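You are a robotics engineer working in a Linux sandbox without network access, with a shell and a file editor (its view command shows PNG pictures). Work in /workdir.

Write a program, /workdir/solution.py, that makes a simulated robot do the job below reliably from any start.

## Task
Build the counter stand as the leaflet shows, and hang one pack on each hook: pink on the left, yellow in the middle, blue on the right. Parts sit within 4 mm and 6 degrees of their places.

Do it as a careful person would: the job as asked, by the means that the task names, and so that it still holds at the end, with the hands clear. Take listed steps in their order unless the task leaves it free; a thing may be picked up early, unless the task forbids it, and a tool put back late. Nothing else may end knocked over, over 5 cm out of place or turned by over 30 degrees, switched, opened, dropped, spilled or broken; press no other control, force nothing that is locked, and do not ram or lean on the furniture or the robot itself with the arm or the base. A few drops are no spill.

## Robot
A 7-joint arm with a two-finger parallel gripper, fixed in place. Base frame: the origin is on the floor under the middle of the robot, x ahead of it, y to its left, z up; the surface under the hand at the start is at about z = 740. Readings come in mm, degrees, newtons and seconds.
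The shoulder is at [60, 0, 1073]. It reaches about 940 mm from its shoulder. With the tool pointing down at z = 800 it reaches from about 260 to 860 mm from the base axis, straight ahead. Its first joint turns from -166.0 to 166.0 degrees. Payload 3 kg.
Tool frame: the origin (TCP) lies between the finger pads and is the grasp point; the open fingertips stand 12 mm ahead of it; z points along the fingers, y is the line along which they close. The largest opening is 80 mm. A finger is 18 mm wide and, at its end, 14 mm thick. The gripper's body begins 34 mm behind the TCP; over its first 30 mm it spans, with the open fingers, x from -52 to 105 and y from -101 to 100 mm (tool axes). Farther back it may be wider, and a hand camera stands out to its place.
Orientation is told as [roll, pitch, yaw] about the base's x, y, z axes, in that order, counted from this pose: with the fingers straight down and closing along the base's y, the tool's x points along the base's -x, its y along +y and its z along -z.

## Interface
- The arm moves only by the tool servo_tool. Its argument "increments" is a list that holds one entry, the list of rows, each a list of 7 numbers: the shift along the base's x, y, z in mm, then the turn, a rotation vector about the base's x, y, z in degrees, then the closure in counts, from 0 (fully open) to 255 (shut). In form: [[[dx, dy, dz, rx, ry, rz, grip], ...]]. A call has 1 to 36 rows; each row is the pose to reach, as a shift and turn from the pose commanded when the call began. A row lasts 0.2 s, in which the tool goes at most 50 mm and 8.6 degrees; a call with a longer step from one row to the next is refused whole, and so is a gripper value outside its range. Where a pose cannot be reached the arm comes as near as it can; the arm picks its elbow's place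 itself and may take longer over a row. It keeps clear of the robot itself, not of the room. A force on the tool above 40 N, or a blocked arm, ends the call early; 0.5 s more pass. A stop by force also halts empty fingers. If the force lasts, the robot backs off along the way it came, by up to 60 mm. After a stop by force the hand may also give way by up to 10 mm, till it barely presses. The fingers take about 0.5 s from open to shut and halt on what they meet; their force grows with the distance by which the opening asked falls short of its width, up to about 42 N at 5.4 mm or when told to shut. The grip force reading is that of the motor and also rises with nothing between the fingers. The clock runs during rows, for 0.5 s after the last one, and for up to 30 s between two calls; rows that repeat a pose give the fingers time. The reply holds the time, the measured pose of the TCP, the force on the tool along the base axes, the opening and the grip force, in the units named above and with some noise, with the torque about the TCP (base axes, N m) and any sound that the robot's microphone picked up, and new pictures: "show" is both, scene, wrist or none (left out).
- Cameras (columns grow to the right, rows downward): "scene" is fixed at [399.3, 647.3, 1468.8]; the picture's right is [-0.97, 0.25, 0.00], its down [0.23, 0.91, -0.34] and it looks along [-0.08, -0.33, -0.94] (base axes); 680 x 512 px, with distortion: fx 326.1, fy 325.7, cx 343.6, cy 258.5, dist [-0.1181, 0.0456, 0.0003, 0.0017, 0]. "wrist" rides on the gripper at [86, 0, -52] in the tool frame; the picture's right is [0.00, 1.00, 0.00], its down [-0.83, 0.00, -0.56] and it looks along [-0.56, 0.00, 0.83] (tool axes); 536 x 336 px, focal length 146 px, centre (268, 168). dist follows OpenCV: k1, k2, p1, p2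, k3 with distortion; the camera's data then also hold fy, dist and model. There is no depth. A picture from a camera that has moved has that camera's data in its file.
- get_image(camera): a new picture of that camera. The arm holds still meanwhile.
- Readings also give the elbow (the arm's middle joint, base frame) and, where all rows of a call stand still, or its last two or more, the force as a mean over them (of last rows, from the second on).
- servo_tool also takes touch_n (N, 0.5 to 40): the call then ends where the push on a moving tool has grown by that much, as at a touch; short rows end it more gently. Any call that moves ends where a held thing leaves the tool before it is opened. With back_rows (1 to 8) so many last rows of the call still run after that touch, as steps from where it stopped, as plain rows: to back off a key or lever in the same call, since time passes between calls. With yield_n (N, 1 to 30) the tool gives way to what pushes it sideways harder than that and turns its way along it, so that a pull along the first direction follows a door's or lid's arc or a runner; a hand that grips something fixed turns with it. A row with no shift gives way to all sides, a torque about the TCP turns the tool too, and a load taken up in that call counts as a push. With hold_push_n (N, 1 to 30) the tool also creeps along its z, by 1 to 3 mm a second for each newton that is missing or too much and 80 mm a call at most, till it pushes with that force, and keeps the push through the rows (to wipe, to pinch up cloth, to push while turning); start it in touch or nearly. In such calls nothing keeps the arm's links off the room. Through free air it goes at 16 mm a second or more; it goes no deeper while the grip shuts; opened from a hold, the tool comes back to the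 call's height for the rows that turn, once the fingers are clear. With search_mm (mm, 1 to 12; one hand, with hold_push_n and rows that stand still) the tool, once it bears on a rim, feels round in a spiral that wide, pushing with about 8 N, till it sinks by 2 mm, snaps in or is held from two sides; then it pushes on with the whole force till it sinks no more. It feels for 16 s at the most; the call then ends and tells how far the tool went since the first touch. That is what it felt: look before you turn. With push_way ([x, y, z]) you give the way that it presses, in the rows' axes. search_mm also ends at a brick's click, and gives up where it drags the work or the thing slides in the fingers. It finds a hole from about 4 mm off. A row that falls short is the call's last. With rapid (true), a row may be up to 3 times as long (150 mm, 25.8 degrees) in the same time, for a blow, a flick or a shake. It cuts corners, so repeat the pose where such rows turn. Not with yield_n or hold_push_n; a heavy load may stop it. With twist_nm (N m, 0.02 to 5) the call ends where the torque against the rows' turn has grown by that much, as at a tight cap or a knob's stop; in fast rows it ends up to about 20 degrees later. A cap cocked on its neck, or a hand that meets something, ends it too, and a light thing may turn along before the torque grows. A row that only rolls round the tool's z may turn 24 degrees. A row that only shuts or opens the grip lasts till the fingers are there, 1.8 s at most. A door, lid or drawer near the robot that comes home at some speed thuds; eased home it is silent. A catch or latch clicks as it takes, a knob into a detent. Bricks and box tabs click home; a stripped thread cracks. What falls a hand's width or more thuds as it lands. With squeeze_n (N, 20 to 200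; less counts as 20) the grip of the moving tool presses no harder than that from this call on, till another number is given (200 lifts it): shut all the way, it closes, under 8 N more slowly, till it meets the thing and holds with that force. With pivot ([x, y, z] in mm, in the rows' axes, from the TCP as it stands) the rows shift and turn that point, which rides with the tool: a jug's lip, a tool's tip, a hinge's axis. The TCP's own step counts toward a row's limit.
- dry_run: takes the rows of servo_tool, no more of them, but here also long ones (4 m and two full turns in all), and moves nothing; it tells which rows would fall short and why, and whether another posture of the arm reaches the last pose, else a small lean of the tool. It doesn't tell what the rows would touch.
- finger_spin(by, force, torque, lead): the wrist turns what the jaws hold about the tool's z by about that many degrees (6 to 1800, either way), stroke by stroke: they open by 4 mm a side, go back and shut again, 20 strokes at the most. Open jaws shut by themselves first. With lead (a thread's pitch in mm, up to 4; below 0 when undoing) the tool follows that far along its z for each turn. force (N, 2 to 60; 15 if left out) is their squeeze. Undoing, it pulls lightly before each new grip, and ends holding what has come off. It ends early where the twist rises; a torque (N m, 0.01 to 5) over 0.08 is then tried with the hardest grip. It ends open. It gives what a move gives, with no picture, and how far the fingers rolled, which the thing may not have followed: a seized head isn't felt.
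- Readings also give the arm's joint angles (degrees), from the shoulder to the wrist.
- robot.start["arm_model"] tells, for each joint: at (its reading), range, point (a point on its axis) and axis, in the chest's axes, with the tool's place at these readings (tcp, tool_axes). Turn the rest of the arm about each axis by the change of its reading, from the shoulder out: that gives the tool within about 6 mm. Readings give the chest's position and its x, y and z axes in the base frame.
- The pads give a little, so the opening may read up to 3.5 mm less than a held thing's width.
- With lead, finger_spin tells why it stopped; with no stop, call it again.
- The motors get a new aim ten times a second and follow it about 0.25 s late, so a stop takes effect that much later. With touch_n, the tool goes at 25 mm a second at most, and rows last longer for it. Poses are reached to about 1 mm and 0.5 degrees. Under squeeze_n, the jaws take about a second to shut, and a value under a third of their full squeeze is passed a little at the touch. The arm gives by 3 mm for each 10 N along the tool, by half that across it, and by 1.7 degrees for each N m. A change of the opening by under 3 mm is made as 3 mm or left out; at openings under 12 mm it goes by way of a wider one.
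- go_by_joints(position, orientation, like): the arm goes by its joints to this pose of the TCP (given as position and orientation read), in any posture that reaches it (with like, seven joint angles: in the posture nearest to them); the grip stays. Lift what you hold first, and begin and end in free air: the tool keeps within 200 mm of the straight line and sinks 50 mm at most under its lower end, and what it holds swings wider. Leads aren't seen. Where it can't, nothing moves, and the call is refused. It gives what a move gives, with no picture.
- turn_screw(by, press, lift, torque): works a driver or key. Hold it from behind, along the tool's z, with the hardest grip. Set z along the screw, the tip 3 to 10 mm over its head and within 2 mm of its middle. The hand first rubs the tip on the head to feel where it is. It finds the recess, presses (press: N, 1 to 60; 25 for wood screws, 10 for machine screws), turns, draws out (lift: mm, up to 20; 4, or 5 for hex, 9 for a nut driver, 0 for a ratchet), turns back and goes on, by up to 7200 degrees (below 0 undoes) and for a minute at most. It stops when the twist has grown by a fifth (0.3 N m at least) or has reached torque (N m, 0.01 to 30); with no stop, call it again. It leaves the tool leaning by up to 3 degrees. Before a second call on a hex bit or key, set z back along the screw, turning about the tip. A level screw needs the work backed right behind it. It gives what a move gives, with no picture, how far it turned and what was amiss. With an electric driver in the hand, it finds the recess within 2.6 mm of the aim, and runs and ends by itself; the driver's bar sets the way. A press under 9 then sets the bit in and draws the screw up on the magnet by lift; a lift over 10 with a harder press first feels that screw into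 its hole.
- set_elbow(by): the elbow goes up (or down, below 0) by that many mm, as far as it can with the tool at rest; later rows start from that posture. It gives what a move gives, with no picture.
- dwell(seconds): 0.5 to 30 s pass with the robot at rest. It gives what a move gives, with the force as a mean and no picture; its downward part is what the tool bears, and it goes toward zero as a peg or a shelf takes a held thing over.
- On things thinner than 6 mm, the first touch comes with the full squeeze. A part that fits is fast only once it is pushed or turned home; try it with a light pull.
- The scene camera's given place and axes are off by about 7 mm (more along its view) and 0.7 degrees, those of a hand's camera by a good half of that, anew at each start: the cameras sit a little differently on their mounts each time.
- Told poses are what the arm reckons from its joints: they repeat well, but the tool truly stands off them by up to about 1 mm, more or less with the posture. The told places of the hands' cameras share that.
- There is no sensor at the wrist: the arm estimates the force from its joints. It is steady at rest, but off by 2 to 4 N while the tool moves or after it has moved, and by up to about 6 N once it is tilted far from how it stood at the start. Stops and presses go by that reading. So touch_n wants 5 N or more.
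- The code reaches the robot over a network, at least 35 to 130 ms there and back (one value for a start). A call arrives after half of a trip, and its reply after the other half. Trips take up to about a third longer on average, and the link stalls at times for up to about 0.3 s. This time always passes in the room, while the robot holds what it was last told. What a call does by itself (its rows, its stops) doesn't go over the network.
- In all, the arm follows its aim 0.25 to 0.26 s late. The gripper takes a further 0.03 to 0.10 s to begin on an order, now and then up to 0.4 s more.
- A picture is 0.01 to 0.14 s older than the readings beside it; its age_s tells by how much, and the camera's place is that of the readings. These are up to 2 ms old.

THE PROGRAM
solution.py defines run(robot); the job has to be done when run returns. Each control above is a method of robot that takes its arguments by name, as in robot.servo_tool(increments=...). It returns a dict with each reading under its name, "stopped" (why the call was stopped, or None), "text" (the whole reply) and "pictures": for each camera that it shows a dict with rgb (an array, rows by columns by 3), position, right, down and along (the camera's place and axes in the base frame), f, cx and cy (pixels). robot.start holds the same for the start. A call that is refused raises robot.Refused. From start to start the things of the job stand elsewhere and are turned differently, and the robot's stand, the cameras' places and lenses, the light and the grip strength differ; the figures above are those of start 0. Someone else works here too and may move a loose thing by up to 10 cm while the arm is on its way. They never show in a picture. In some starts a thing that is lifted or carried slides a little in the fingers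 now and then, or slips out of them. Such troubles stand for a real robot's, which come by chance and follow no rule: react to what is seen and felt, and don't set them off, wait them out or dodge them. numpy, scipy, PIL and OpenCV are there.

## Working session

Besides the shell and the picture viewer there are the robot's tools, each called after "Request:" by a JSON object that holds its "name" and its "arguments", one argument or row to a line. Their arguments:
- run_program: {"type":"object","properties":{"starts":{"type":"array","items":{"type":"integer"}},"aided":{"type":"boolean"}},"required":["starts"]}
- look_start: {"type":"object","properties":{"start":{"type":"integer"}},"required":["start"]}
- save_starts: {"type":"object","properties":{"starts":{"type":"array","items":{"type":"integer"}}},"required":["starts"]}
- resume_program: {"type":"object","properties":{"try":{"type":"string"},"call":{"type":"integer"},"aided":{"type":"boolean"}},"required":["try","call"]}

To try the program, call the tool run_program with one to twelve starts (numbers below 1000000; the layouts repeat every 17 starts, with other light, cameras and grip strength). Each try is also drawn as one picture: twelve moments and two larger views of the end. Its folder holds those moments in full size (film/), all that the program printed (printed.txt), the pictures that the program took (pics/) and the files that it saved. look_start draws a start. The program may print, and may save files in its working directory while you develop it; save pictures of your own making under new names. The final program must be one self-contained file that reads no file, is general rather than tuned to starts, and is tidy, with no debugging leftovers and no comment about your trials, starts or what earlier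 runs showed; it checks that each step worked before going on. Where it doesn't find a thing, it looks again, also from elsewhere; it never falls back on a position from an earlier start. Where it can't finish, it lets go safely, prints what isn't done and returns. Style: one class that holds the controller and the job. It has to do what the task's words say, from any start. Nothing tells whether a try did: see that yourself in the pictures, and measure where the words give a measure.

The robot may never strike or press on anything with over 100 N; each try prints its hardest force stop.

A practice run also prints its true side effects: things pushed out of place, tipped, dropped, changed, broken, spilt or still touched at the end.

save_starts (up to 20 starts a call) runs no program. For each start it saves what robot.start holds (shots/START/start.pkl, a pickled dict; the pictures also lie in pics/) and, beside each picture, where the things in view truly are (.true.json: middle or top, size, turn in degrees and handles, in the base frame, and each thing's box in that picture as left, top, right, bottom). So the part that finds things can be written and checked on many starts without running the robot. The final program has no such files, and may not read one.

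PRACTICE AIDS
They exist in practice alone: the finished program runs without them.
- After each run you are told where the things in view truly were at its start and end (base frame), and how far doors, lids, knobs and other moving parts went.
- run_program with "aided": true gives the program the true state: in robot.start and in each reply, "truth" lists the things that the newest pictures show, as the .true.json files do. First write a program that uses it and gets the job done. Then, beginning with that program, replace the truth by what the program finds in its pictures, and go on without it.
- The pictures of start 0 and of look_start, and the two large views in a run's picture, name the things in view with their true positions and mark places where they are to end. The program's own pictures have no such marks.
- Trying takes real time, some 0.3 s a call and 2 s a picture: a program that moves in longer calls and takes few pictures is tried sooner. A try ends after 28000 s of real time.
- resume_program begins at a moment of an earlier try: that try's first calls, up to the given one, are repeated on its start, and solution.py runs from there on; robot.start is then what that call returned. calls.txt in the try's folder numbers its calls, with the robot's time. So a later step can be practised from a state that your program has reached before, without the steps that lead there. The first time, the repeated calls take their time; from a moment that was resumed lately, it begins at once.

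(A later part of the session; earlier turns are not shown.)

```bash
cd /workdir/src; cat a_geometry* b_parts* b2_robot*
```

```text
"""Builds the counter stand and hangs the packs on its hooks.

Lengths are in mm, angles in degrees, poses are 4 x 4 matrices.  All work is done in the stand's
frame: its origin lies on the table midway between the sockets, x points to the back, y to the
left and z up.  A part's own frame has these axes when the part is in its place.
"""
import itertools
from functools import partial
from types import SimpleNamespace as Record

import cv2
import numpy as np
from numpy.linalg import inv, norm
from scipy.spatial import cKDTree
from scipy.spatial.transform import Rotation


def pose(x=0.0, y=0.0, z=0.0, rx=0.0, ry=0.0, rz=0.0):
    """A shift with turns about the fixed x, y and z axes, in that order."""
    result = np.eye(4)
    result[:3, :3] = Rotation.from_euler("xyz", [rx, ry, rz], degrees=True).as_matrix()
    result[:3, 3] = x, y, z
    return result


def shifts(points):
    """The poses that shift to these points without a turn."""
    result = np.tile(np.eye(4), points.shape[:-1] + (1, 1))
    result[..., :3, 3] = points
    return result


def from_twist(twists):
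    """The poses of one or many rows of a shift and a rotation vector."""
    twists = np.array(twists, float)
    result = shifts(twists[..., :3])
    result[..., :3, :3] = Rotation.from_rotvec(twists[..., 3:], degrees=True).as_matrix()
    return result


def from_lines(starts, ends, sideways):
    """Poses midway between points, with x along the line and y as near to sideways as can be."""
    x = (ends - starts) / norm(ends - starts, axis=-1, keepdims=True)
    z = np.cross(x, sideways)
    z /= norm(z, axis=-1, keepdims=True)
    result = shifts((starts + ends) / 2)
    result[..., :3, :3] = np.stack([x, np.cross(z, x), z], -1)
    return result


def difference(start, end):
    """The shift and rotation vector, in the outer frame, that lead from one pose to another."""
    turn = Rotation.from_matrix(end[..., :3, :3] @ start[..., :3, :3].swapaxes(-1, -2))
    return np.concatenate([end[..., :3, 3] - start[..., :3, 3], turn.as_rotvec(degrees=True)], -1)


def moved(start, step):
    """A pose after a shift and a turn about its own origin, both given in the outer frame."""
    result = from_twist(step)
    result[..., :3, :3] = result[..., :3, :3] @ start[:3, :3]
    result[..., :3, 3] += start[:3, 3]
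    return result


def around(goal, steps):
    """The poses that lie off a goal by these steps, taken along the outer frame's axes."""
    return moved(goal, difference(np.eye(4), np.array(steps)))


def heading(poses):
    """How far poses are turned about the vertical."""
    return np.degrees(np.arctan2(poses[..., 1, 0] - poses[..., 0, 1], poses[..., 0, 0] + poses[..., 1, 1]))


def interpolate(corners, shift, turn, pause=False):
    """Poses along straight legs, in steps no longer than given; a pause repeats each sharp corner."""
    poses, way = [corners[0]], np.zeros(3)
    for start, end in zip(corners, corners[1:]):
        leg = difference(start, end)
        count = int(np.ceil(max(norm(leg[:3]) / shift, norm(leg[3:]) / turn) - 0.01))
        if pause and count and norm(way) > 10 and way @ leg[:3] < 0.8 * norm(way) * norm(leg[:3]):
            poses.append(start)
        if count:
            poses.extend(moved(start, np.outer(np.arange(1, count + 1) / count, leg)))
            way = leg[:3] / count
    return np.array(poses)


def transform(poses, points):
    """Points in the outer frame of one pose or of each of many."""
    return points @ poses[..., :3, :3].swapaxes(-1, -2) + poses[..., None, :3, 3]


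def lattice(xs, ys, zs):
    return np.stack(np.meshgrid(xs, ys, zs, indexing="ij"), -1).reshape(-1, 3).astype(float)


def ramp(value, low, high):
    return np.clip((value - low) / (high - low), 0, 1)


def cramp(gap):
    """What it costs to work with so little room."""
    return np.maximum(10 - gap, 0) ** 2 / 8


def prism(profile, axis, low, high):
    """The corners of a convex profile drawn out along one axis."""
    count = len(profile)
    corners = np.empty((2 * count, 3))
    corners[:, [a for a in range(3) if a != axis]] = np.tile(profile, (2, 1))
    corners[:, axis] = np.repeat([low, high], count)
    return corners


def box(x0, x1, y0, y1, z0, z1):
    return prism([(x0, y0), (x1, y0), (x1, y1), (x0, y1)], 2, z0, z1)


def wall(outer, inner, low, top, lead, axis, start, end):
    """One side of a slot, with a lead-in at its upper inner edge."""
    profile = [(outer, low), (outer, top), (inner + np.sign(outer - inner) * lead, top),
               (inner, top - 1.6 * lead), (inner, low)]
    return prism(profile, axis, start, end)


def faces(corners):
    """Eight outward planes that bound a prism."""
    count = len(corners) // 2
    triples = [(0, 1, 2), (count, count + 1, count + 2)]
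    triples += [(i % count, (i + 1) % count, count + i % count) for i in range(6)]
    a, b, c = corners[np.array(triples).T]
    normals = np.cross(b - a, c - a)
    normals *= (np.sign((normals * (a - corners.mean(0))).sum(1)) / norm(normals, axis=1))[:, None]
    return np.c_[normals, -(normals * a).sum(1)]


def shape(*solids):
    """A body made of (colour, prism) pairs, with what vision and planning need to know of it."""
    corners = [solid for _, solid in solids]
    planes = np.array([faces(solid) for solid in corners])
    points, ways, shades = [], [], []
    for colour, solid in solids:
        count = len(solid) // 2
        for i in range(count):
            j = (i + 1) % count
            for a, b in solid[[[i, j], [count + i, count + j], [i, count + i]]]:
                length = norm(b - a)
                pieces = int(min(length / 2, 6 + length / 8))
                points += [a + (b - a) * (k + 0.5) / pieces for k in range(pieces)]
                ways += [(b - a) / length] * pieces
                shades += [colour] * pieces
    points, ways = np.array(points), np.array(ways)
    across = np.cross(ways, [0.31, 0.57, 0.76])
    across /= norm(across, axis=1, keepdims=True)
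    angles = (np.arange(24) * np.pi / 12 + 0.05)[:, None, None]
    ring = points + 0.15 * (np.cos(angles) * across + np.sin(angles) * np.cross(ways, across))
    buried = np.any([(ring @ p[:, :3].T + p[:, 3] < 0).all(-1) for p in planes], 0).sum(0)
    real = (buried != 12) & (buried < 23)
    low, high = (np.array([bound(solid, 0) for solid in corners]) for bound in (np.min, np.max))
    return Record(solids=solids, corners=np.vstack(corners), planes=planes, points=points[real], ways=ways[real],
                  shades=np.array(shades)[real], centres=(low + high) / 2, halves=(high - low) / 2,
                  middle=(low.min(0) + high.max(0)) / 2, size=high.max(0) - low.min(0),
                  colours=sorted({colour for colour, _ in solids} - {"clear"}))


def block(*bounds):
    """The shape of a plain obstacle."""
    return shape(("clear", box(*bounds)))


def point_gaps(offsets, halves):
    """How far points lie outside upright boxes, given from the boxes' centres."""
    return norm(np.maximum(np.abs(offsets) - halves, 0), axis=-1)


def box_gaps(offsets, axes, halves, upright_halves):
    """How far turned boxes are from upright ones at the least, by their separating axes."""
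    own = axes.swapaxes(1, 2)
    crossed = np.cross(own[:, :, None], np.eye(3)).reshape(-1, 9, 3)
    lengths = norm(crossed, axis=2, keepdims=True)
    crossed = np.where(lengths > 0.01, crossed / (lengths + 1e-9), own[:, :1])
    ways = np.concatenate([own, np.broadcast_to(np.eye(3), own.shape), crossed], 1)
    gaps = (np.abs(ways @ offsets[..., None]) - np.abs(ways @ axes) @ halves[..., None]
            - np.abs(ways) @ upright_halves[..., None])
    return gaps[..., 0].max(1)


def hidden(points, eye, body):
    """Whether a body stands between the eye and each point."""
    planes = body.shape.planes @ inv(body.pose)
    near = planes[..., :3] @ points.T + planes[..., 3:] + 0.05
    far = planes[..., :3] @ eye[:, None] + planes[..., 3:]
    with np.errstate(divide="ignore", invalid="ignore"):
        crossing = near / (near - far)
    enter = np.where(far < near, crossing, 0).max(1)
    leave = np.where(far >= near, crossing, 1).min(1)
    return (np.minimum(leave, 1) > np.maximum(enter, 0)).any(0)


def overlap(thing, other):
    """The share of a thing's edges that lie in or close by another thing."""
    points = transform(inv(other.pose) @ thing.pose, thing.shape.points)
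    outside = np.abs(points[:, None] - other.shape.centres) - other.shape.halves
    return np.mean(outside.max(2).min(1) < 6)


def separation(thing, poses, others):
    """The least gap between a thing at each of these poses and other things; below 0 they meet."""
    gaps, halves = np.zeros(len(poses)), thing.shape.halves
    for other in others:
        boxes = inv(other.pose) @ poses[:, None] @ shifts(thing.shape.centres)
        offsets = boxes[:, :, None, :3, 3] - other.shape.centres
        step, part, solid = np.nonzero(point_gaps(offsets, other.shape.halves) < norm(halves, axis=1)[:, None])
        np.minimum.at(gaps, step, box_gaps(offsets[step, part, solid], boxes[step, part, :3, :3], halves[part],
                                           other.shape.halves[solid]))
    return gaps


def top_over(thing, spot):
    """The highest point of a thing over a spot inside it."""
    line = transform(thing.pose, spot[None]) + lattice(0, 0, range(100))
    gaps = point_gaps(transform(inv(thing.pose), line)[:, None] - thing.shape.centres, thing.shape.halves)
    return line[np.flatnonzero(gaps.min(1) < 0.5)[-1]]


def middle_of(thing):
    return thing.pose @ shifts(thing.shape.middle)


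def grounded(thing):
    """A thing's pose when it is shifted, without a turn, onto the table at the origin."""
    return pose(*-middle_of(thing)[:2, 3], -transform(thing.pose, thing.shape.corners)[:, 2].min()) @ thing.pose


def levelled(thing):
    """The pose of a long thing once it has rolled onto its nearest face."""
    axis = thing.shape.size.argmax()
    _, first, second = np.roll(thing.pose[2, :3], -axis)
    roll = (np.degrees(np.arctan2(second, first)) + 45) % 90 - 45
    return middle_of(thing) @ from_twist(roll * np.eye(6)[3 + axis]) @ shifts(-thing.shape.middle)


QUARTER_TURNS = from_twist(np.pad(Rotation.create_group("O").as_rotvec(degrees=True), ((0, 0), (3, 0))))

SIDES = (1, -1)

# The stand's measures.
POST_Y = 140.0
SOCKET_FLOOR = 14.3
CRADLE_FLOORS = (91.5, 213.5)
CRADLE_X = -12.3
SLOT_FLOOR = 264.3
POST_LENGTH = 284.5
CHANNEL_X = -99.0
CHANNEL_FLOOR = 16.0
NOTCHES = {"pink": 85.0, "yellow": 0.0, "blue": -85.0}
BAR_HEIGHT = 22.0
NOTCH_FLOOR = 17.0
HOOK_DROOP = -2.0
ARM_TOP = -14.2
PACK_X = -34.0
HOLE = (72.0, 84.3)
HEADER_TAB = 8.0


def base_shape():
    solids = [("white", box(-109.8, 39.3, -164.5, 164.5, 2.3, 12.6))]
    for s in SIDES:
        solids.append(("dark", wall(CHANNEL_X + 5.8 * s, CHANNEL_X + 2 * s, 12.6, 24.2, 1, 1, -124.7, 124.7)))
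        solids.append(("dark", box(CHANNEL_X - 2, CHANNEL_X + 2, 121.8 * s, 124.7 * s, 12.6, 24.2)))
        for y in (POST_Y, -POST_Y):
            solids.append(("white", wall(12.2 * s, 8.2 * s, 12.6, 47.2, 1.5, 1, y - 14.2, y + 14.2)))
            solids.append(("white", wall(y + 14.2 * s, y + 10.2 * s, 12.6, 47.2, 1.5, 0, -8.2, 8.2)))
    return shape(*solids)


def upright_shape():
    solids = [("white", box(-8, 8, -10, 10, 0, SLOT_FLOOR))]
    solids += [("white", wall(8 * s, 2 * s, SLOT_FLOOR, POST_LENGTH, 2.9, 1, -10, 10)) for s in SIDES]
    for z in CRADLE_FLOORS:
        solids.append(("dark", box(-20.5, -8, -10, 10, z - 7, z)))
        solids.append(("dark", wall(-20.5, -16.5, z, z + 16.5, 1.6, 1, -10, 10)))
    return shape(*solids)


def bar_shape():
    profile = [(-4, 0), (4, 0), (4, 14.8), (2.6, NOTCH_FLOOR), (-2.6, NOTCH_FLOOR), (-4, 14.8)]
    solids = [prism(profile, 1, -150.7, 150.7)]
    for s in SIDES:
        solids.append(box(-7.9, 7.9, 150.7 * s, 157 * s, 0, BAR_HEIGHT))
        solids.append(wall(150.7 * s, 94.5 * s, 1, BAR_HEIGHT, 1.9, 0, -4, 4))
        land = [(9.5, 1), (75.5, 1), (75.5, 19), (73.6, BAR_HEIGHT), (11.4, BAR_HEIGHT), (9.5, 19)]
        solids.append(prism(np.array(land) * (s, 1), 0, -4, 4))
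    return shape(*[("orange", solid) for solid in solids])


def hook_shape():
    tip = [(-54.1, ARM_TOP), (-54.1, ARM_TOP - 2.9), (-60.8, -12.4), (-60.8, -11.4)]
    solids = [box(-7.7, 7.4, -8.7, 8.7, 0, 18.8), box(-7.7, -4.1, -8.7, 8.7, -17.5, 0),
              box(4.1, 7.4, -8.7, 8.7, -10.7, 0), box(-54.1, -7.7, -4.1, 4.1, ARM_TOP - 2.9, ARM_TOP),
              prism(tip, 1, -4.1, 4.1)]
    return shape(*[("dark", solid) for solid in solids])


def pack_shape(colour):
    spans = [(-32, 32, 0, HOLE[0]), (-32, -10, *HOLE), (10, 32, *HOLE), (-32, 32, HOLE[1], 91)]
    return shape(*[(colour, box(-1.1, 1.1, *span)) for span in spans], ("clear", box(-7, 7, -25, 25, 13, 55)))


def header_shape():
    tab = [(-128, HEADER_TAB), (-128, 4), (-124, 0), (124, 0), (128, 4), (128, HEADER_TAB)]
    return shape(("purple", box(-1.5, 1.5, -154, 154, HEADER_TAB, 68)), ("purple", prism(tab, 0, -1.5, 1.5)))


def card_marks(colour, half_length, rows, top):
    along = np.linspace(4 - half_length, half_length - 4, 11)
    around = np.vstack([lattice(0, (half_length + 7, -half_length - 7), np.linspace(*rows, 3)),
                        lattice(0, along[::3], (-7, top + 7))])
    return [(colour, lattice(0, along, rows), 1.15), (colour, around, -0.7)]


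def pack_kind(colour):
    face = np.vstack([lattice(0, (-28, -16, 16, 28), (61, 74, 87)), lattice(0, (-29, 29), (20, 40))])
    around = np.vstack([lattice(0, (-39, 39), (40, 64, 86)), lattice(0, (-24, 0, 24), 98)])
    return Record(shape=pack_shape(colour), key=(0, 0, 63), cell=4, rest=pose(z=8), two_faced=True,
                  marks=[(colour, face, 1), (colour, around, -0.7)])


BASE_RIM = np.vstack([lattice((-124, 53), np.linspace(-150, 150, 5), 6), lattice((-95, -55, -15), (-178, 178), 6)])

# For each kind of thing: its shape; a key point that shows its first colour and the grid on which
# that point is sought; how it stands in its holder; whether it is the same after half a turn; and
# marks, groups of points that do (weight above 0) or do not (below 0) show a colour.
KINDS = {
    "base": Record(
        shape=base_shape(), key=(-35, 0, 12), cell=12, rest=pose(), two_faced=False,
        marks=[("bright", lattice((-80, -50, -22, 30), np.linspace(-155, 155, 6), 12), 1.6),
               ("bright", lattice(CHANNEL_X, np.linspace(-115, 115, 9), 22), -0.6),
               ("bright", BASE_RIM, -0.7), ("white", BASE_RIM, -0.3), ("dark", BASE_RIM, -1.2)]),
    "leaflet": Record(
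        shape=shape(("white", box(-1, 1, -215, 215, 0, 298))), key=(0, 0, 8), cell=8, rest=pose(ry=30),
        two_faced=False,
        marks=[("white", np.vstack([lattice(0, np.linspace(-205, 205, 9), 7), lattice(0, (-207, 207), (35, 70))]), 1),
               ("white", np.vstack([lattice(0, np.linspace(-205, 205, 9), -9), lattice(0, (-226, 226), (10, 40))]), -1)]),
    "upright": Record(
        shape=upright_shape(), key=(-16, 0, 96), cell=4, rest=pose(z=8), two_faced=False,
        marks=[("dark", lattice(-17, (-5, 5), (90, 102, 212, 224)), 0.6),
               ("white", lattice(0, (-5, 5), (55, 70, 140, 160, 180, 255, 275)), 0.4),
               ("dark", lattice(-17, (-19, 19), (96, 218)), -0.3),
               ("dark", lattice(-12, 0, (68, 126, 190, 248)), -0.3)]),
    "bar": Record(
        shape=bar_shape(), key=(0, 0, 9), cell=4, rest=pose(z=4), two_faced=True,
        marks=[("orange", lattice(0, np.linspace(-152, 152, 17), 10), 1),
               ("orange", lattice((-3, 3), (-165, 165), (7, 15)), -0.3),
               ("orange", np.vstack([lattice((-16, 16), (-120, -40, 40, 120), 10),
                                     lattice(0, (-120, 120), (-10, 32))]), -0.3)]),
    "strip": Record(
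        shape=shape(("yellow", box(-1.5, 1.5, -120, 120, 0, 35))), key=(0, 0, 29), cell=4, rest=pose(z=8),
        two_faced=True, marks=card_marks("yellow", 120, (4, 31), 35)),
    "header": Record(
        shape=header_shape(), key=(0, 0, 58), cell=5, rest=pose(z=8), two_faced=True,
        marks=card_marks("purple", 154, (12, 56, 63), 68)),
    "hook": Record(
        shape=hook_shape(), key=(0, 0, 9), cell=3, rest=pose(z=40, ry=HOOK_DROOP), two_faced=False,
        marks=[("dark", np.vstack([lattice((-4, 4), (-5, 5), (4, 15)), lattice(-6, (-5, 5), -10)]), 0.5),
               ("dark", lattice(np.linspace(-18, -55, 6), 0, -15.5), 0.5),
               ("dark", np.vstack([lattice((-30, -50), (-11, 11), -15.5), [(-70, 0, -14), (-35, 0, 2), (-35, 0, -30)],
                                   [(0, 18, 12), (0, -18, 12), (17, 0, 12), (0, 0, 29)]]), -0.6)]),
    **{colour: pack_kind(colour) for colour in NOTCHES},
}

# Points in a card's print or in its notches, which tell which way up it is.
BLANKS = {"strip": lattice(0, np.linspace(-62, 62, 40), (23, 25.5, 28)),
          "header": lattice(0, (-149, -142, -135, 135, 142, 149), (2, 4))}

# What holds a part that stands ready, in that part's frame.
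HOLDERS = {"upright": block(-13, 13, -15, 15, -8, 29), "hook": block(-4, 4, -20, 20, -40, 0),
           **dict.fromkeys(NOTCHES, block(-6, 6, -38, 38, -8, 12))}


def new_thing(name, place, views=(), body=None):
    """A thing is sure while its pose is known, and astray once it has left where it stood ready."""
    kind = KINDS.get(name)
    return Record(name=name, kind=kind, shape=body or kind.shape, pose=place, origin=place, views=list(views), score=0,
                  sure=True, astray=False)

# The tool with its fingers straight down and its camera towards -x.
DOWN = np.diag([-1.0, 1.0, -1.0, 1.0])

# The shut hand in the tool's frame: its body, its fingers and what stands out above them.
FINGER = [box(-9, 9, 0, 15, -6, 12), box(-10, 10, 3, 21, -14, -6), box(-10.5, 10.5, 7, 26, -34, -14)]
HAND = np.array([box(-21, 21, -101, 101, -62, -34), *(solid * (1, s, 1) for s in SIDES for solid in FINGER),
                 box(-31, 31, -101, 101, -105, -55), box(-52, -28, -16, 16, -92, -45), box(72, 105, -15, 15, -80, -42),
                 box(28, 72, -15, 15, -100, -60), box(-25, 25, -100, 105, -145, -105)])
HAND_SIDES = np.array([0, 1, 1, 1, -1, -1, -1, 0, 0, 0, 0, 0])
HAND_HALVES = np.ptp(HAND, axis=1) / 2

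# Balls that cover the arm: sideways, lengthways and radius on the forearm, from the wrist; and
# outwards, along the tool and radius on the wrist.
FOREARM = np.array([(55, 0, 55), (80, 0, 50), (90, -55, 40), (85, -95, 36), (70, -135, 38), (45, -180, 48),
                    (0, -220, 60), (0, -300, 60), (0, -380, 62)])
WRIST = np.array([(0, 0, 52), (44, 0, 50), (88, -35, 48), (88, 10, 48), (88, 55, 47), (88, 85, 45)])
TRUNK = block(-200, 110, -110, 110, -900, 100)
SCENE_CAMERA = block(-45, 45, -45, 45, -25, 300)

# The joints keep off a stretched elbow, a straight wrist and an elbow swung far out.
EASY_LOW = (-180, -180, -100, 36, -180, 0, -360)
EASY_HIGH = (180, 180, 100, 180, 180, 180, 360)
EASE_PER_DEGREE = np.array([1, 1, 0.5, 0.7, 1, 0.8, 1])

# A gap that is wide enough, the height of the holders' plates, and that of all that may lie unseen.
ROOMY = 20.0
PLATES = 8.0
CLUTTER = 42.0


def fingertips(tools, widths):
    """Where the two fingers end as they come down on a part of some width."""
    return transform(tools, np.multiply.outer(widths / 2 + 10, lattice(0, SIDES, 0)) + (0, 0, 12))


def hand_solids(openings):
    """The corners of the hand's boxes at one opening or at each of many."""
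    return HAND + np.multiply.outer(openings, HAND_SIDES)[..., None, None] * (0, 0.5, 0)
```

```bash
cd /workdir/src; cat b3_handling.py d_motion.py
```

```text
# A grasp: the tool's pose in the part's frame, the part's width there, how much deeper the fingers
# feel for the surface under a thin part, and how little the grasp is liked.
GRASP = np.dtype([("pose", float, (4, 4)), ("width", float), ("sink", float), ("cost", float)])


def usual_grasps(width, headings, spots, pitches):
    """Grasps from above at spots given as (towards the camera, up); the first spot and pitch are the best."""
    return [(pose(rz=yaw) @ pose(x=-spot[0], z=spot[1], ry=pitch) @ DOWN, width, 0,
             abs(pitch - pitches[0]) / 12 + norm(np.subtract(spot, spots[0]) / (20, 5)))
            for yaw, spot, pitch in itertools.product(headings, spots, pitches)]


def other_grasps(body, cores):
    """Grasps on a part's cores from all sides, as far as the hand keeps clear of the rest of it."""
    grasps = []
    for core, turn, offset, pitch, deep in itertools.product(cores, QUARTER_TURNS, OFFSETS, PITCHES, (True, False)):
        length, width, depth = np.abs(np.ptp(core, axis=0) @ turn[:3, :3])
        thin, flush = depth < 5 and width > 20, abs(body.size @ turn[:3, 2]) < 5
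        if width > 70 or abs(offset) > max(length / 2 - 6, 0) or flush and pitch or depth < 15 and not deep:
            continue
        reach = -1.5 if thin else np.clip(depth - 1.5, 6.5, 16) - 4 * (not deep)
        cos, sin = np.cos(np.radians(pitch)), abs(np.sin(np.radians(pitch)))
        pad = reach - depth / 2 - 9 * (cos + sin)
        tool = shifts(core.mean(0)) @ turn @ pose(x=offset, z=pad, ry=pitch) @ pose(z=-3)
        centres = transform(tool, hand_solids(width + 6).mean(1))
        part, solid = np.indices((len(HAND), len(body.centres))).reshape(2, -1)
        gaps = box_gaps(centres[part] - body.centres[solid], np.tile(tool[:3, :3], (len(part), 1, 1)),
                        HAND_HALVES[part], body.halves[solid])
        if gaps.min() > 2:
            cost = 6 + abs(pitch) / (6 if thin else 15) + np.hypot(offset, pad) / 20 + 5 * (not deep)
            grasps.append((tool, width, thin * 10 / cos, cost))
    return grasps


def slot_tries(slack, last_slack):
    """Shifts with which a part is tried in a slot, each with how far short of its place it may seem to stop."""
    nudges = [(0, 0), (0, 0), (1.5, 0), (-1.5, 0), (0, 2), (0, -2), (0, 6), (0, -6)]
    return [(x, y, 0, slack) for x, y in nudges] + [(0, 0, 0, last_slack)]


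def handling(name, spare, usual, entry, tries, cores, rolls=(0,), rests=(), perches=()):
    """How a kind of part is taken and put.

    The fingers open by a spare width to take it, and a roll tips the hand away from a neighbour.  The
    entry is the way into its place, as poses in the frame of that place.  To be taken anew, it is
    set down on the table in one of its rests, or on top of an upright in one of its perches.  To be
    dragged, it is pressed at one of its spots.
    """
    grasps = np.rec.array(usual + other_grasps(KINDS[name].shape, cores), GRASP)
    spots = [core.mean(0) + offset * np.eye(3)[np.ptp(core, axis=0).argmax()]
             for core in cores for offset in OFFSETS if abs(offset) < np.ptp(core, axis=0).max() / 2 - 6]
    return Record(spare=spare, usual=grasps[:len(usual)], grasps=grasps, entry=entry, tries=tries, rolls=rolls,
                  rests=rests, perches=perches, spots=spots)


def flat(height, middle):
    """The poses of a part that lies on either face, with its middle over the origin."""
    return [pose(z=height, ry=90 * s) @ pose(z=-middle) for s in SIDES]


ACROSS = (90, -90)
LEANS = (0, -12, 12, -24, 24, -6, 6, -16, 16, -19, 20, 30, 36)
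ROLLS = (0, -6, 6, -11, 11, -17, 17)
OFFSETS = (0, -25, 25, -45, 45, -60, 60, -110, 110)
PITCHES = (0, -22, 22, -45, 45)
HOOK_ON_BACK = pose(z=7.4, ry=90) @ pose(z=-3)
POST_LYING = [flat(8, 142)[0], *(pose(z=10, rx=90 * s) @ pose(z=-142) for s in SIDES)]
HANDLING = {
    "upright": handling(
        "upright", 24, usual_grasps(20, (0,), [(0, 264)], (-25, -15, -35, 0)), [pose(z=58), pose(z=-4.5)],
        slot_tries(5, 12), [box(-8, 8, -10, 10, 0, POST_LENGTH)],
        rests=POST_LYING, perches=POST_LYING),
    "strip": handling(
        "strip", 11, usual_grasps(3, ACROSS, [(30, 31), (30, 35), (30, 39)], LEANS[:3]), [pose(z=40), pose(z=-3)],
        slot_tries(5, 16), [box(-1.5, 1.5, -120, 120, 0, 35)], ROLLS, [pose()], flat(1.5, 17.5)),
    "bar": handling(
        "bar", 16, usual_grasps(8, ACROSS, [(0, 15), *itertools.product((22, -22, 55, -55), (18, 24.5))], LEANS[:5]),
        [pose(-25, 3, 29), pose(-4, 3, 23, rz=-1.5), pose(-4, -1.5, 23, rz=-1.5), pose(0.3, -1.5, 23), pose(0.3, 0, 19),
         pose(z=-4)], slot_tries(3, 7),
        [box(-4, 4, near * s, far * s, 0, BAR_HEIGHT) for s in SIDES for near, far in ((9.5, 75.5), (95, 130))],
        ROLLS, [pose()], flat(4, 10)),
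    "hook": handling(
        "hook", 16, usual_grasps(15.1, ACROSS, [(0, 14)], LEANS),
        [pose(-2, 0, 42), pose(-2, 0, 13), pose(0.3, 0, 13), pose(z=-3)], slot_tries(3.5, 4.5),
        [box(-7.7, 7.4, -8.7, 8.7, 0, 18.8), box(-48, -32, -4.1, 4.1, ARM_TOP - 2.9, ARM_TOP)], perches=[HOOK_ON_BACK],
        rests=[pose(z=17.5), HOOK_ON_BACK, pose(z=8.7, rx=90), pose(z=8.7, rx=-90)]),
    "header": handling(
        "header", 17, usual_grasps(3, ACROSS, [(0, 56), (30, 56)], LEANS[:5]),
        [pose(z=50, ry=2.5), pose(z=-4, ry=2.5)], slot_tries(13, 17), [box(-1.5, 1.5, -124, 124, 0, 68)],
        rests=[pose()], perches=flat(1.5, 35)),
    **dict.fromkeys(NOTCHES, handling(
        "pink", 11, usual_grasps(2.2, ACROSS, [(-21, 92.5)], LEANS[:7]),
        [pose(x=-42, z=32), pose(x=-40, z=6), pose(z=6), pose(z=0.7)],
        [(0, y, z, 15) for y, z in ((0, 0), (0, 4), (0, -4), (0, 8), (5, 1), (-5, 1))],
        [box(-1.1, 1.1, -32, 32, 0, 91)], perches=flat(7, 37))),
}
SET_DOWN = [pose(z=40), pose(z=7), pose(z=-5)]
BACK = pose(z=-52)
LEVEL = 0.15
LIFT = pose(z=52)
SLIDES = np.arange(-1.0, 20)

# Poses of the tool whose shut fingertips touch the origin, and shifts by which a part may be dragged.
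PRESSES = np.array([pose(ry=pitch, rz=yaw) @ DOWN @ pose(x=9 * np.sign(pitch), z=-12)
                    for yaw in range(0, 360, 30) for pitch in (0, 15, -15, 30, 45, 60)])
DRAGS = np.array([pose(rz=yaw)[:3, 0] * length for yaw in range(0, 360, 30) for length in (20, 45, 80, 130)])
STRAINED = 17.0
HOPELESS = 45.0


def grasps_for(thing):
    """A part's grasps; to pinch a card that lies aslant, both fingers come down to its lower edge."""
    grasps = HANDLING[thing.name].grasps.copy()
    for grasp, flip in itertools.product(grasps, (0, 180) if abs(thing.pose[2, 0]) > 0.87 else ()):
        at = thing.pose @ pose(rz=flip)
        tips = at @ grasp.pose @ pose(z=12)
        if grasp.sink and tips[2, 2] < 0:
            across = tips[:3, 1]
            turn = np.degrees(np.cross(across, across * (1, 1, 0)))
            grasp.pose = inv(at) @ moved(tips, np.r_[0, 0, -abs(across[2]) * grasp.width / 2, turn]) @ pose(z=-12)
    return grasps


def opening_for(thing, width, roll=0):
    return np.minimum(width + HANDLING[thing.name].spare + abs(roll) / 5, 80)


COUNTS = {"leaflet": 1, "header": 1, "strip": 1, "bar": 2, "upright": 2, "pink": 2, "yellow": 2, "blue": 2, "hook": 6}
SPREADS = {"base": (8, 8, 0, 0, 0, 3), "leaflet": (8, 8, 4, 0, 0, 3), "bar": (4, 8, 5, 1.5, 0, 3),
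           "strip": (4, 8, 4, 0.5, 3, 3), "header": (4, 8, 4, 0.5, 2, 3)}
CLEAR_SCORE = 0.65
FAIR_SCORE = 0.38
LEAST_MATCH = 0.22
TRIES = 24
MOVES = 130

TABLE_HEIGHT = 740.0
TABLE = np.array([(-300, 330), (-560, 640)])
MAP_CELL = 10
PARKING = (-200, 0)
SEARCH_SPOTS = [(-100, 300), (-100, 0), (-130, -300), (120, -300), (120, 0), (0, 500), (-50, -480)]


def stations(*rows):
    """Poses of the tool from rows of (x, y, z, pitch, yaw)."""
    return np.array([pose(x, y, z, ry=pitch, rz=yaw) @ DOWN for x, y, z, pitch, yaw in rows])


# The line, in the tool's frame, along which its camera sees best; and poses from which it looks.
SIGHT = np.array([-0.34, 0, 0.94])
OVERVIEW = stations((-170, -330, 345, 0, 0), (-150, -110, 345, 0, -40), (-130, 130, 345, 0, 40), (-150, 390, 345, 0, 0))
BASE_VIEWS = stations((-60, 40, 120, 0, 80), (-10, 0, 150, -20, 30), (-90, 0, 130, 22, 0), (-60, -20, 120, 0, -80))
STOCK_VIEWS = stations((-190, -230, 220, -10, -25), (-190, -410, 220, -10, 15))
POST_VIEWS = stations((-90, 70, 280, -8, 0), (-90, -70, 280, -8, 0))
FRONT_VIEWS = stations((-170, 60, 230, -25, 0), (-170, -60, 300, -25, 0))
HOME = pose(-150, 0, 400) @ DOWN


class StandBuilder:
    """Finds the parts with the cameras, and puts them together in the leaflet's order.

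    A step that goes wrong raises RuntimeError, and is tried again from what the cameras then show.
    """

    def __init__(self, robot):
        self.robot, self.reply = robot, robot.start
        model, chest = self.reply["arm_model"], np.array(self.reply["chest position"])
        tool = pose(*(chest + model["tcp"]))
        tool[:3, :3] = Rotation.from_matrix(np.transpose(model["tool_axes"])).as_matrix()
        low, high = np.transpose(model["range"])
        self.arm = Record(zero=np.array(model["at"]), points=chest + model["point"], tool=tool,
                          axes=model["axis"] / norm(model["axis"], axis=1, keepdims=True),
                          low=np.maximum(low, EASY_LOW), high=np.minimum(high, EASY_HIGH))
        self.scene_camera = self.reply["pictures"]["scene"]["position"]
        self.frame = pose(z=TABLE_HEIGHT)
        self.mount, self.eye = None, np.eye(4)
        self.white, self.table_tint, self.hand_rim = np.ones(3, np.float32), np.full(3, 9.0), 31
        self.room = np.zeros(np.ptp(TABLE, axis=1) // MAP_CELL)
        self.random = np.random.default_rng(0)
        self.things, self.snags, self.dragged, self.places = [], [], [], self._places()
        self.opening, self.held, self.held_width, self.grip = 80.0, None, 0.0, np.eye(4)
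        self.hand = None
        self.mishap, self.inspected = None, False



    # ------------------------------------------------------------------ the arm's model

    def _chain(self, joints):
        """For rows of joint angles: the tool's pose, and each joint's point and axis."""
        arm = self.arm
        turns = Rotation.from_rotvec(((joints - arm.zero)[..., None] * arm.axes).reshape(-1, 3), degrees=True)
        links = np.tile(np.eye(4), (len(joints), 8, 1, 1))
        links[:, 0] = inv(self.frame)
        links[:, 1:, :3, :3] = turns.as_matrix().reshape(-1, 7, 3, 3)
        links[:, 1:, :3, 3] = arm.points - (links[:, 1:, :3, :3] @ arm.points[..., None])[..., 0]
        for i in range(1, 8):
            links[:, i] = links[:, i - 1] @ links[:, i]
        points, axes = ((links[:, :7, :3, :3] @ rows[..., None])[..., 0] for rows in (arm.points, arm.axes))
        return links[:, 7] @ arm.tool, points + links[:, :7, :3, 3], axes

    def _follow(self, paths, joints, free=np.ones(7)):
        """The joints, the arm's balls and its ease (below 0 it fails) as the tool follows each of many paths."""
        tool, points, axes = self._chain(joints)
        record = []
        for targets in paths.swapaxes(0, 1):
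            error = difference(tool, targets) * np.repeat([0.001, np.pi / 180], 3)
            effect = np.concatenate([np.cross(axes, tool[:, None, :3, 3] - points) / 1000, axes], 2) * free[:, None]
            step = effect @ np.linalg.solve(effect.swapaxes(1, 2) @ effect + 1e-5 * np.eye(6), error[..., None])
            joints = joints + np.clip(np.degrees(step[..., 0]), -25, 25)
            tool, points, axes = self._chain(joints)
            wrist, along = points[:, None, 4], tool[:, None, :3, 2]
            outwards = np.cross(along, axes[:, None, 5])
            balls = [wrist + FOREARM[:, :1] * axes[:, None, 5] + FOREARM[:, 1:2] * axes[:, None, 4],
                     wrist + WRIST[:, :1] * outwards + WRIST[:, 1:2] * along]
            ease = np.minimum(joints - self.arm.low, self.arm.high - joints) * EASE_PER_DEGREE
            ease = np.minimum(ease.min(1), 25 - 5 * norm(tool[:, :3, 3] - targets[:, :3, 3], axis=1))
            record.append((joints, np.concatenate(balls, 1), ease))
        return [np.stack(column, 1) for column in zip(*record)]

    def _posture(self, tools):
        """The joints that give these poses of the tool with the elbow at its highest."""
        places = self.frame @ tools @ DOWN
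        joints = np.tile(self.arm.zero * (0, 1, 0, 1, 0, 1, 0), (len(tools), 1))
        joints[:, 0] = np.degrees(np.arctan2(places[:, 1, 3], places[:, 0, 3] - self.arm.points[0, 0]))
        joints[:, 6] = joints[:, 0] - heading(places)
        starts = self._chain(joints)[0]
        legs = difference(starts, tools)
        paths = np.array([moved(start, np.outer(np.minimum(np.arange(1, 15) / 12, 1), leg))
                          for start, leg in zip(starts, legs)])
        joints = self._follow(paths, joints, np.array([1, 1, 0, 1, 1, 1, 1]))[0][:, -1]
        middle = (self.arm.low[6] + self.arm.high[6]) / 2
        joints[:, 6] = (joints[:, 6] - middle + 180) % 360 + middle - 180
        return joints

    def _clearance(self, paths, joints, openings, floor, without=None, load=None):
        """The gap that the hand, the arm and a load keep to all else at each step of each path.

        The fingers are to stay above the floor; the rest keeps above the holders' plates as well.
        """
        count = max(map(len, paths))
        paths = np.array([path[np.minimum(np.arange(count), len(path) - 1)] for path in paths])
        _, balls, ease = self._follow(paths, np.broadcast_to(joints, (len(paths), 7)))
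        mounts = shifts(hand_solids(np.broadcast_to(openings, len(paths))).mean(2))
        halves = HAND_HALVES
        if load:
            mounts = np.concatenate([mounts, np.tile(self.grip @ shifts(load.shape.centres), (len(paths), 1, 1, 1))], 1)
            halves = np.vstack([halves, load.shape.halves + 6])
        boxes = (paths[:, :, None] @ mounts[:, None]).reshape(-1, len(halves), 4, 4)
        centres = np.concatenate([boxes[..., :3, 3], balls.reshape(len(boxes), -1, 3)], 1)
        radii = np.r_[norm(halves, axis=1), FOREARM[:, 2] + 4, WRIST[:, 2] + 2]
        depths = np.tile(radii, (len(boxes), 1))
        depths[:, :len(halves)] = (np.abs(boxes[..., 2, :3]) * halves).sum(2)
        floors = np.full(len(radii), max(floor, PLATES))
        floors[np.flatnonzero(HAND_SIDES)] = floor
        gaps = np.minimum(centres[..., 2] - depths - floors, ROOMY)
        fixtures = [Record(shape=body, pose=inv(self.frame) @ shifts(point))
                    for body, point in ((TRUNK, self.arm.points[1]), (SCENE_CAMERA, self.scene_camera))]
        for body in fixtures + [thing for thing in self.things if thing is not self.held and thing is not without]:
            local = transform(inv(body.pose), centres)
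            step, part = np.nonzero(point_gaps(local - body.shape.middle, body.shape.size / 2) - radii < gaps)
            offsets = local[step, part, None] - body.shape.centres
            near = point_gaps(offsets, body.shape.halves) - radii[part, None]
            pair, solid = np.nonzero((near < ROOMY) & (part < len(halves))[:, None])
            axes = body.pose[:3, :3].T @ boxes[step[pair], part[pair], :3, :3]
            near[pair, solid] = box_gaps(offsets[pair, solid], axes, halves[part[pair]], body.shape.halves[solid])
            gaps[step, part] = np.minimum(gaps[step, part], near.min(1))
        return np.minimum(gaps.min(1).reshape(ease.shape), ease)

    def _room_at(self, points):
        """How far the table is bare all round the spots under these points."""
        cells = np.clip((points[..., :2] - TABLE[:, 0]) // MAP_CELL, 0, np.subtract(self.room.shape, 1)).astype(int)
        return self.room[cells[..., 0], cells[..., 1]]

    def _turns(self, goal):
        """The tool's poses as the joints go evenly to a goal; a tool that turns like that keeps them in range."""
        start, end = np.array(self.reply["joint angles"]), self._posture(goal[None])[0]
        between = np.linspace(start, end, 2 + int(np.abs(end - start)[4:].max() / 40))[1:]
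        return np.array([self.tool, *self._chain(between)[0][:-1], goal])

    @staticmethod
    def _routes(turns):
        """Ways through free air, the shortest first, as (length, knots); a knot is a point and a share of the turns."""
        (ax, ay, az), (bx, by, bz) = turns[[0, -1], :3, 3]
        angle = norm(difference(turns[:-1], turns[1:])[:, 3:], axis=1).sum()
        routes = []
        heights = [max(az, bz) + rise for rise in (0, 35, 70, 120, 180, 240, 300, 360)]
        lanes = [(ax, bx), (-115, -115), (-165, -165), (-220, -220)]
        for height, (near, far), plumb, shares in itertools.product(
                heights[:2] + [height for height in heights[2:] if height < 480], lanes, (500, 70, 10),
                [(0, 1), (1, 1), (0, 0)]):
            if height - min(az, bz) > plumb or plumb == 500:
                knots = np.array([(ax, ay, az, 0), (ax, ay, min(height, az + plumb), 0), (near, ay, height, shares[0]),
                                  (far, by, height, shares[1]), (bx, by, min(height, bz + plumb), 1), (bx, by, bz, 1)])
                routes.append((norm(np.diff(knots * (1, 1, 1, angle), axis=0), axis=1).sum(), knots))
        return sorted(routes, key=lambda route: route[0])

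    @staticmethod
    def _corners(knots, turns):
        """The poses of a route."""
        corners = [turns[0]]
        for a, b in zip(knots, knots[1:]):
            for *point, share in np.linspace(a, b, len(turns) if b[3] > a[3] else 2)[1:]:
                corners.append(turns[round(share * (len(turns) - 1))].copy())
                corners[-1][:3, 3] = point
        return corners

    def _cheapest(self, routes, turns, leeway):
        """The poses of a short and roomy route that is tight, if at all, only at its ends; or None.

        A load is carried low, away from the edge, and over bare table rather than over other things.
        """
        best, least = None, np.inf
        while routes and routes[0][0] < least:
            batch, routes = routes[:24], routes[24:]
            corners = [self._corners(knots, turns) for _, knots in batch]
            paths = [interpolate(poses, 20, 7) for poses in corners]
            gaps = self._clearance(paths, self.reply["joint angles"], max(self.opening, self.reply["opening"]),
                                   CLUTTER, load=self.held)
            for (length, _), poses, path, gap in zip(batch, corners, paths, gaps):
                gap = gap[:len(path)]
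                needed = np.minimum(np.maximum.accumulate(gap), np.maximum.accumulate(gap[::-1])[::-1])
                cost = length + 3 * ((ROOMY - gap) ** 2).sum()
                if self.held:
                    spots = (path @ self.grip @ shifts(self.held.shape.middle))[:, :3, 3]
                    risks = 0.5 + ramp(self._room_at(spots), 50, 10) + 3 * ramp(spots[:, 0] - TABLE[0, 0], 110, 40)
                    cost += norm(np.diff(spots, axis=0), axis=1) @ (risks * spots[:, 2])[1:] / 160
                if (gap > np.minimum(needed, 6) - leeway).all() and gap[-1] > -23 - leeway and cost < least:
                    best, least = poses[1:], cost
        return best

    def _plan(self, goal):
        turns = self._turns(goal)
        return self._cheapest(self._routes(turns), turns, 2)

    def _way_out(self):
        """The poses of the roomiest way that leads to one side and then up into free air."""
        here, sides = np.r_[self.tool[:3, 3], 0], range(-120, 121, 40)
        routes = [(norm(step), np.array([here, here + (*step, 0), (*here[:2] + step[:2], max(here[2], 430), 1)]))
                  for step in sorted(lattice(sides, sides, (0, 40)), key=norm)]
        return self._cheapest(routes, np.array([self.tool] * 2), np.inf)

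    # ------------------------------------------------------------------ moving

    @staticmethod
    def _tool_in_robot(reply):
        return pose(*reply["position"], *reply["orientation"]) @ DOWN

    @property
    def tool(self):
        return inv(self.frame) @ self._tool_in_robot(self.reply)

    def _servo(self, poses, **options):
        """Sends one call's rows, and keeps track of what is held."""
        steps = difference(self._tool_in_robot(self.reply), self.frame @ poses)
        closure = round(255 * (1 - self.opening / 80))
        self.reply = self.robot.servo_tool(increments=[[[*step, closure] for step in steps.tolist()]], **options)
        if self.held:
            self.held.pose = self.tool @ self.grip
            if self.reply["opening"] < 0.36 * self.held_width or "left the tool" in (self.reply["stopped"] or ""):
                lost, self.held = self.held, None
                lost.pose[2, 3] -= transform(lost.pose, lost.shape.corners)[:, 2].min()
                lost.sure = False
                raise RuntimeError(f"the {lost.name} slipped out of the fingers")

    def _run(self, corners, stride, **options):
        """Moves the tool through poses, and tells whether it came to the last one unhindered."""
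        rows = interpolate([self.tool, *corners], stride, 7.5, pause=True)
        rows = np.concatenate([rows[1:], rows[-1:]])
        while len(rows):
            turned = norm(difference(self.tool, rows[:36])[:, 3:], axis=1) > 165
            count = turned.argmax() if turned.any() else len(turned)
            self._servo(rows[:count], **options)
            if self.reply["stopped"] or norm(self.tool[:3, 3] - rows[count - 1, :3, 3]) > 5:
                return False
            rows = rows[count:]
        return True

    def _feel(self, goal, stride=5):
        """Moves slowly, stops at a touch, and tells whether the tool got there or nearly."""
        return self._run([goal], stride, touch_n=8) or norm(self.tool[:3, 3] - goal[:3, 3]) < 2.5

    def _set_opening(self, opening, **options):
        self.opening = opening
        self._servo(np.array([self.tool] * 3), **options)

    def _raise_elbow(self):
        elbow = self._chain(self._posture(self.tool[None]))[1][0, 3]
        if norm(transform(self.frame, elbow[None]) - self.reply["elbow"]) > 35:
            self.reply = self.robot.set_elbow(by=100)

    def _go(self, corners, **options):
        if not self._run(corners, 30 if self.held else 42, **options):
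            raise RuntimeError("the arm was stopped on its way")
        self._raise_elbow()

    def _travel(self, goal):
        """Goes to a pose, if need be by way of a point high before the stand; tells whether there is a free way."""
        for _ in range(3):
            if corners := self._plan(goal):
                self._go(corners)
                return True
            if norm(difference(self.tool, HOME)) < 5:
                break
            if corners := self._plan(HOME):
                self._go(corners)
            else:
                self._go(self._way_out(), touch_n=12)
        return False
```

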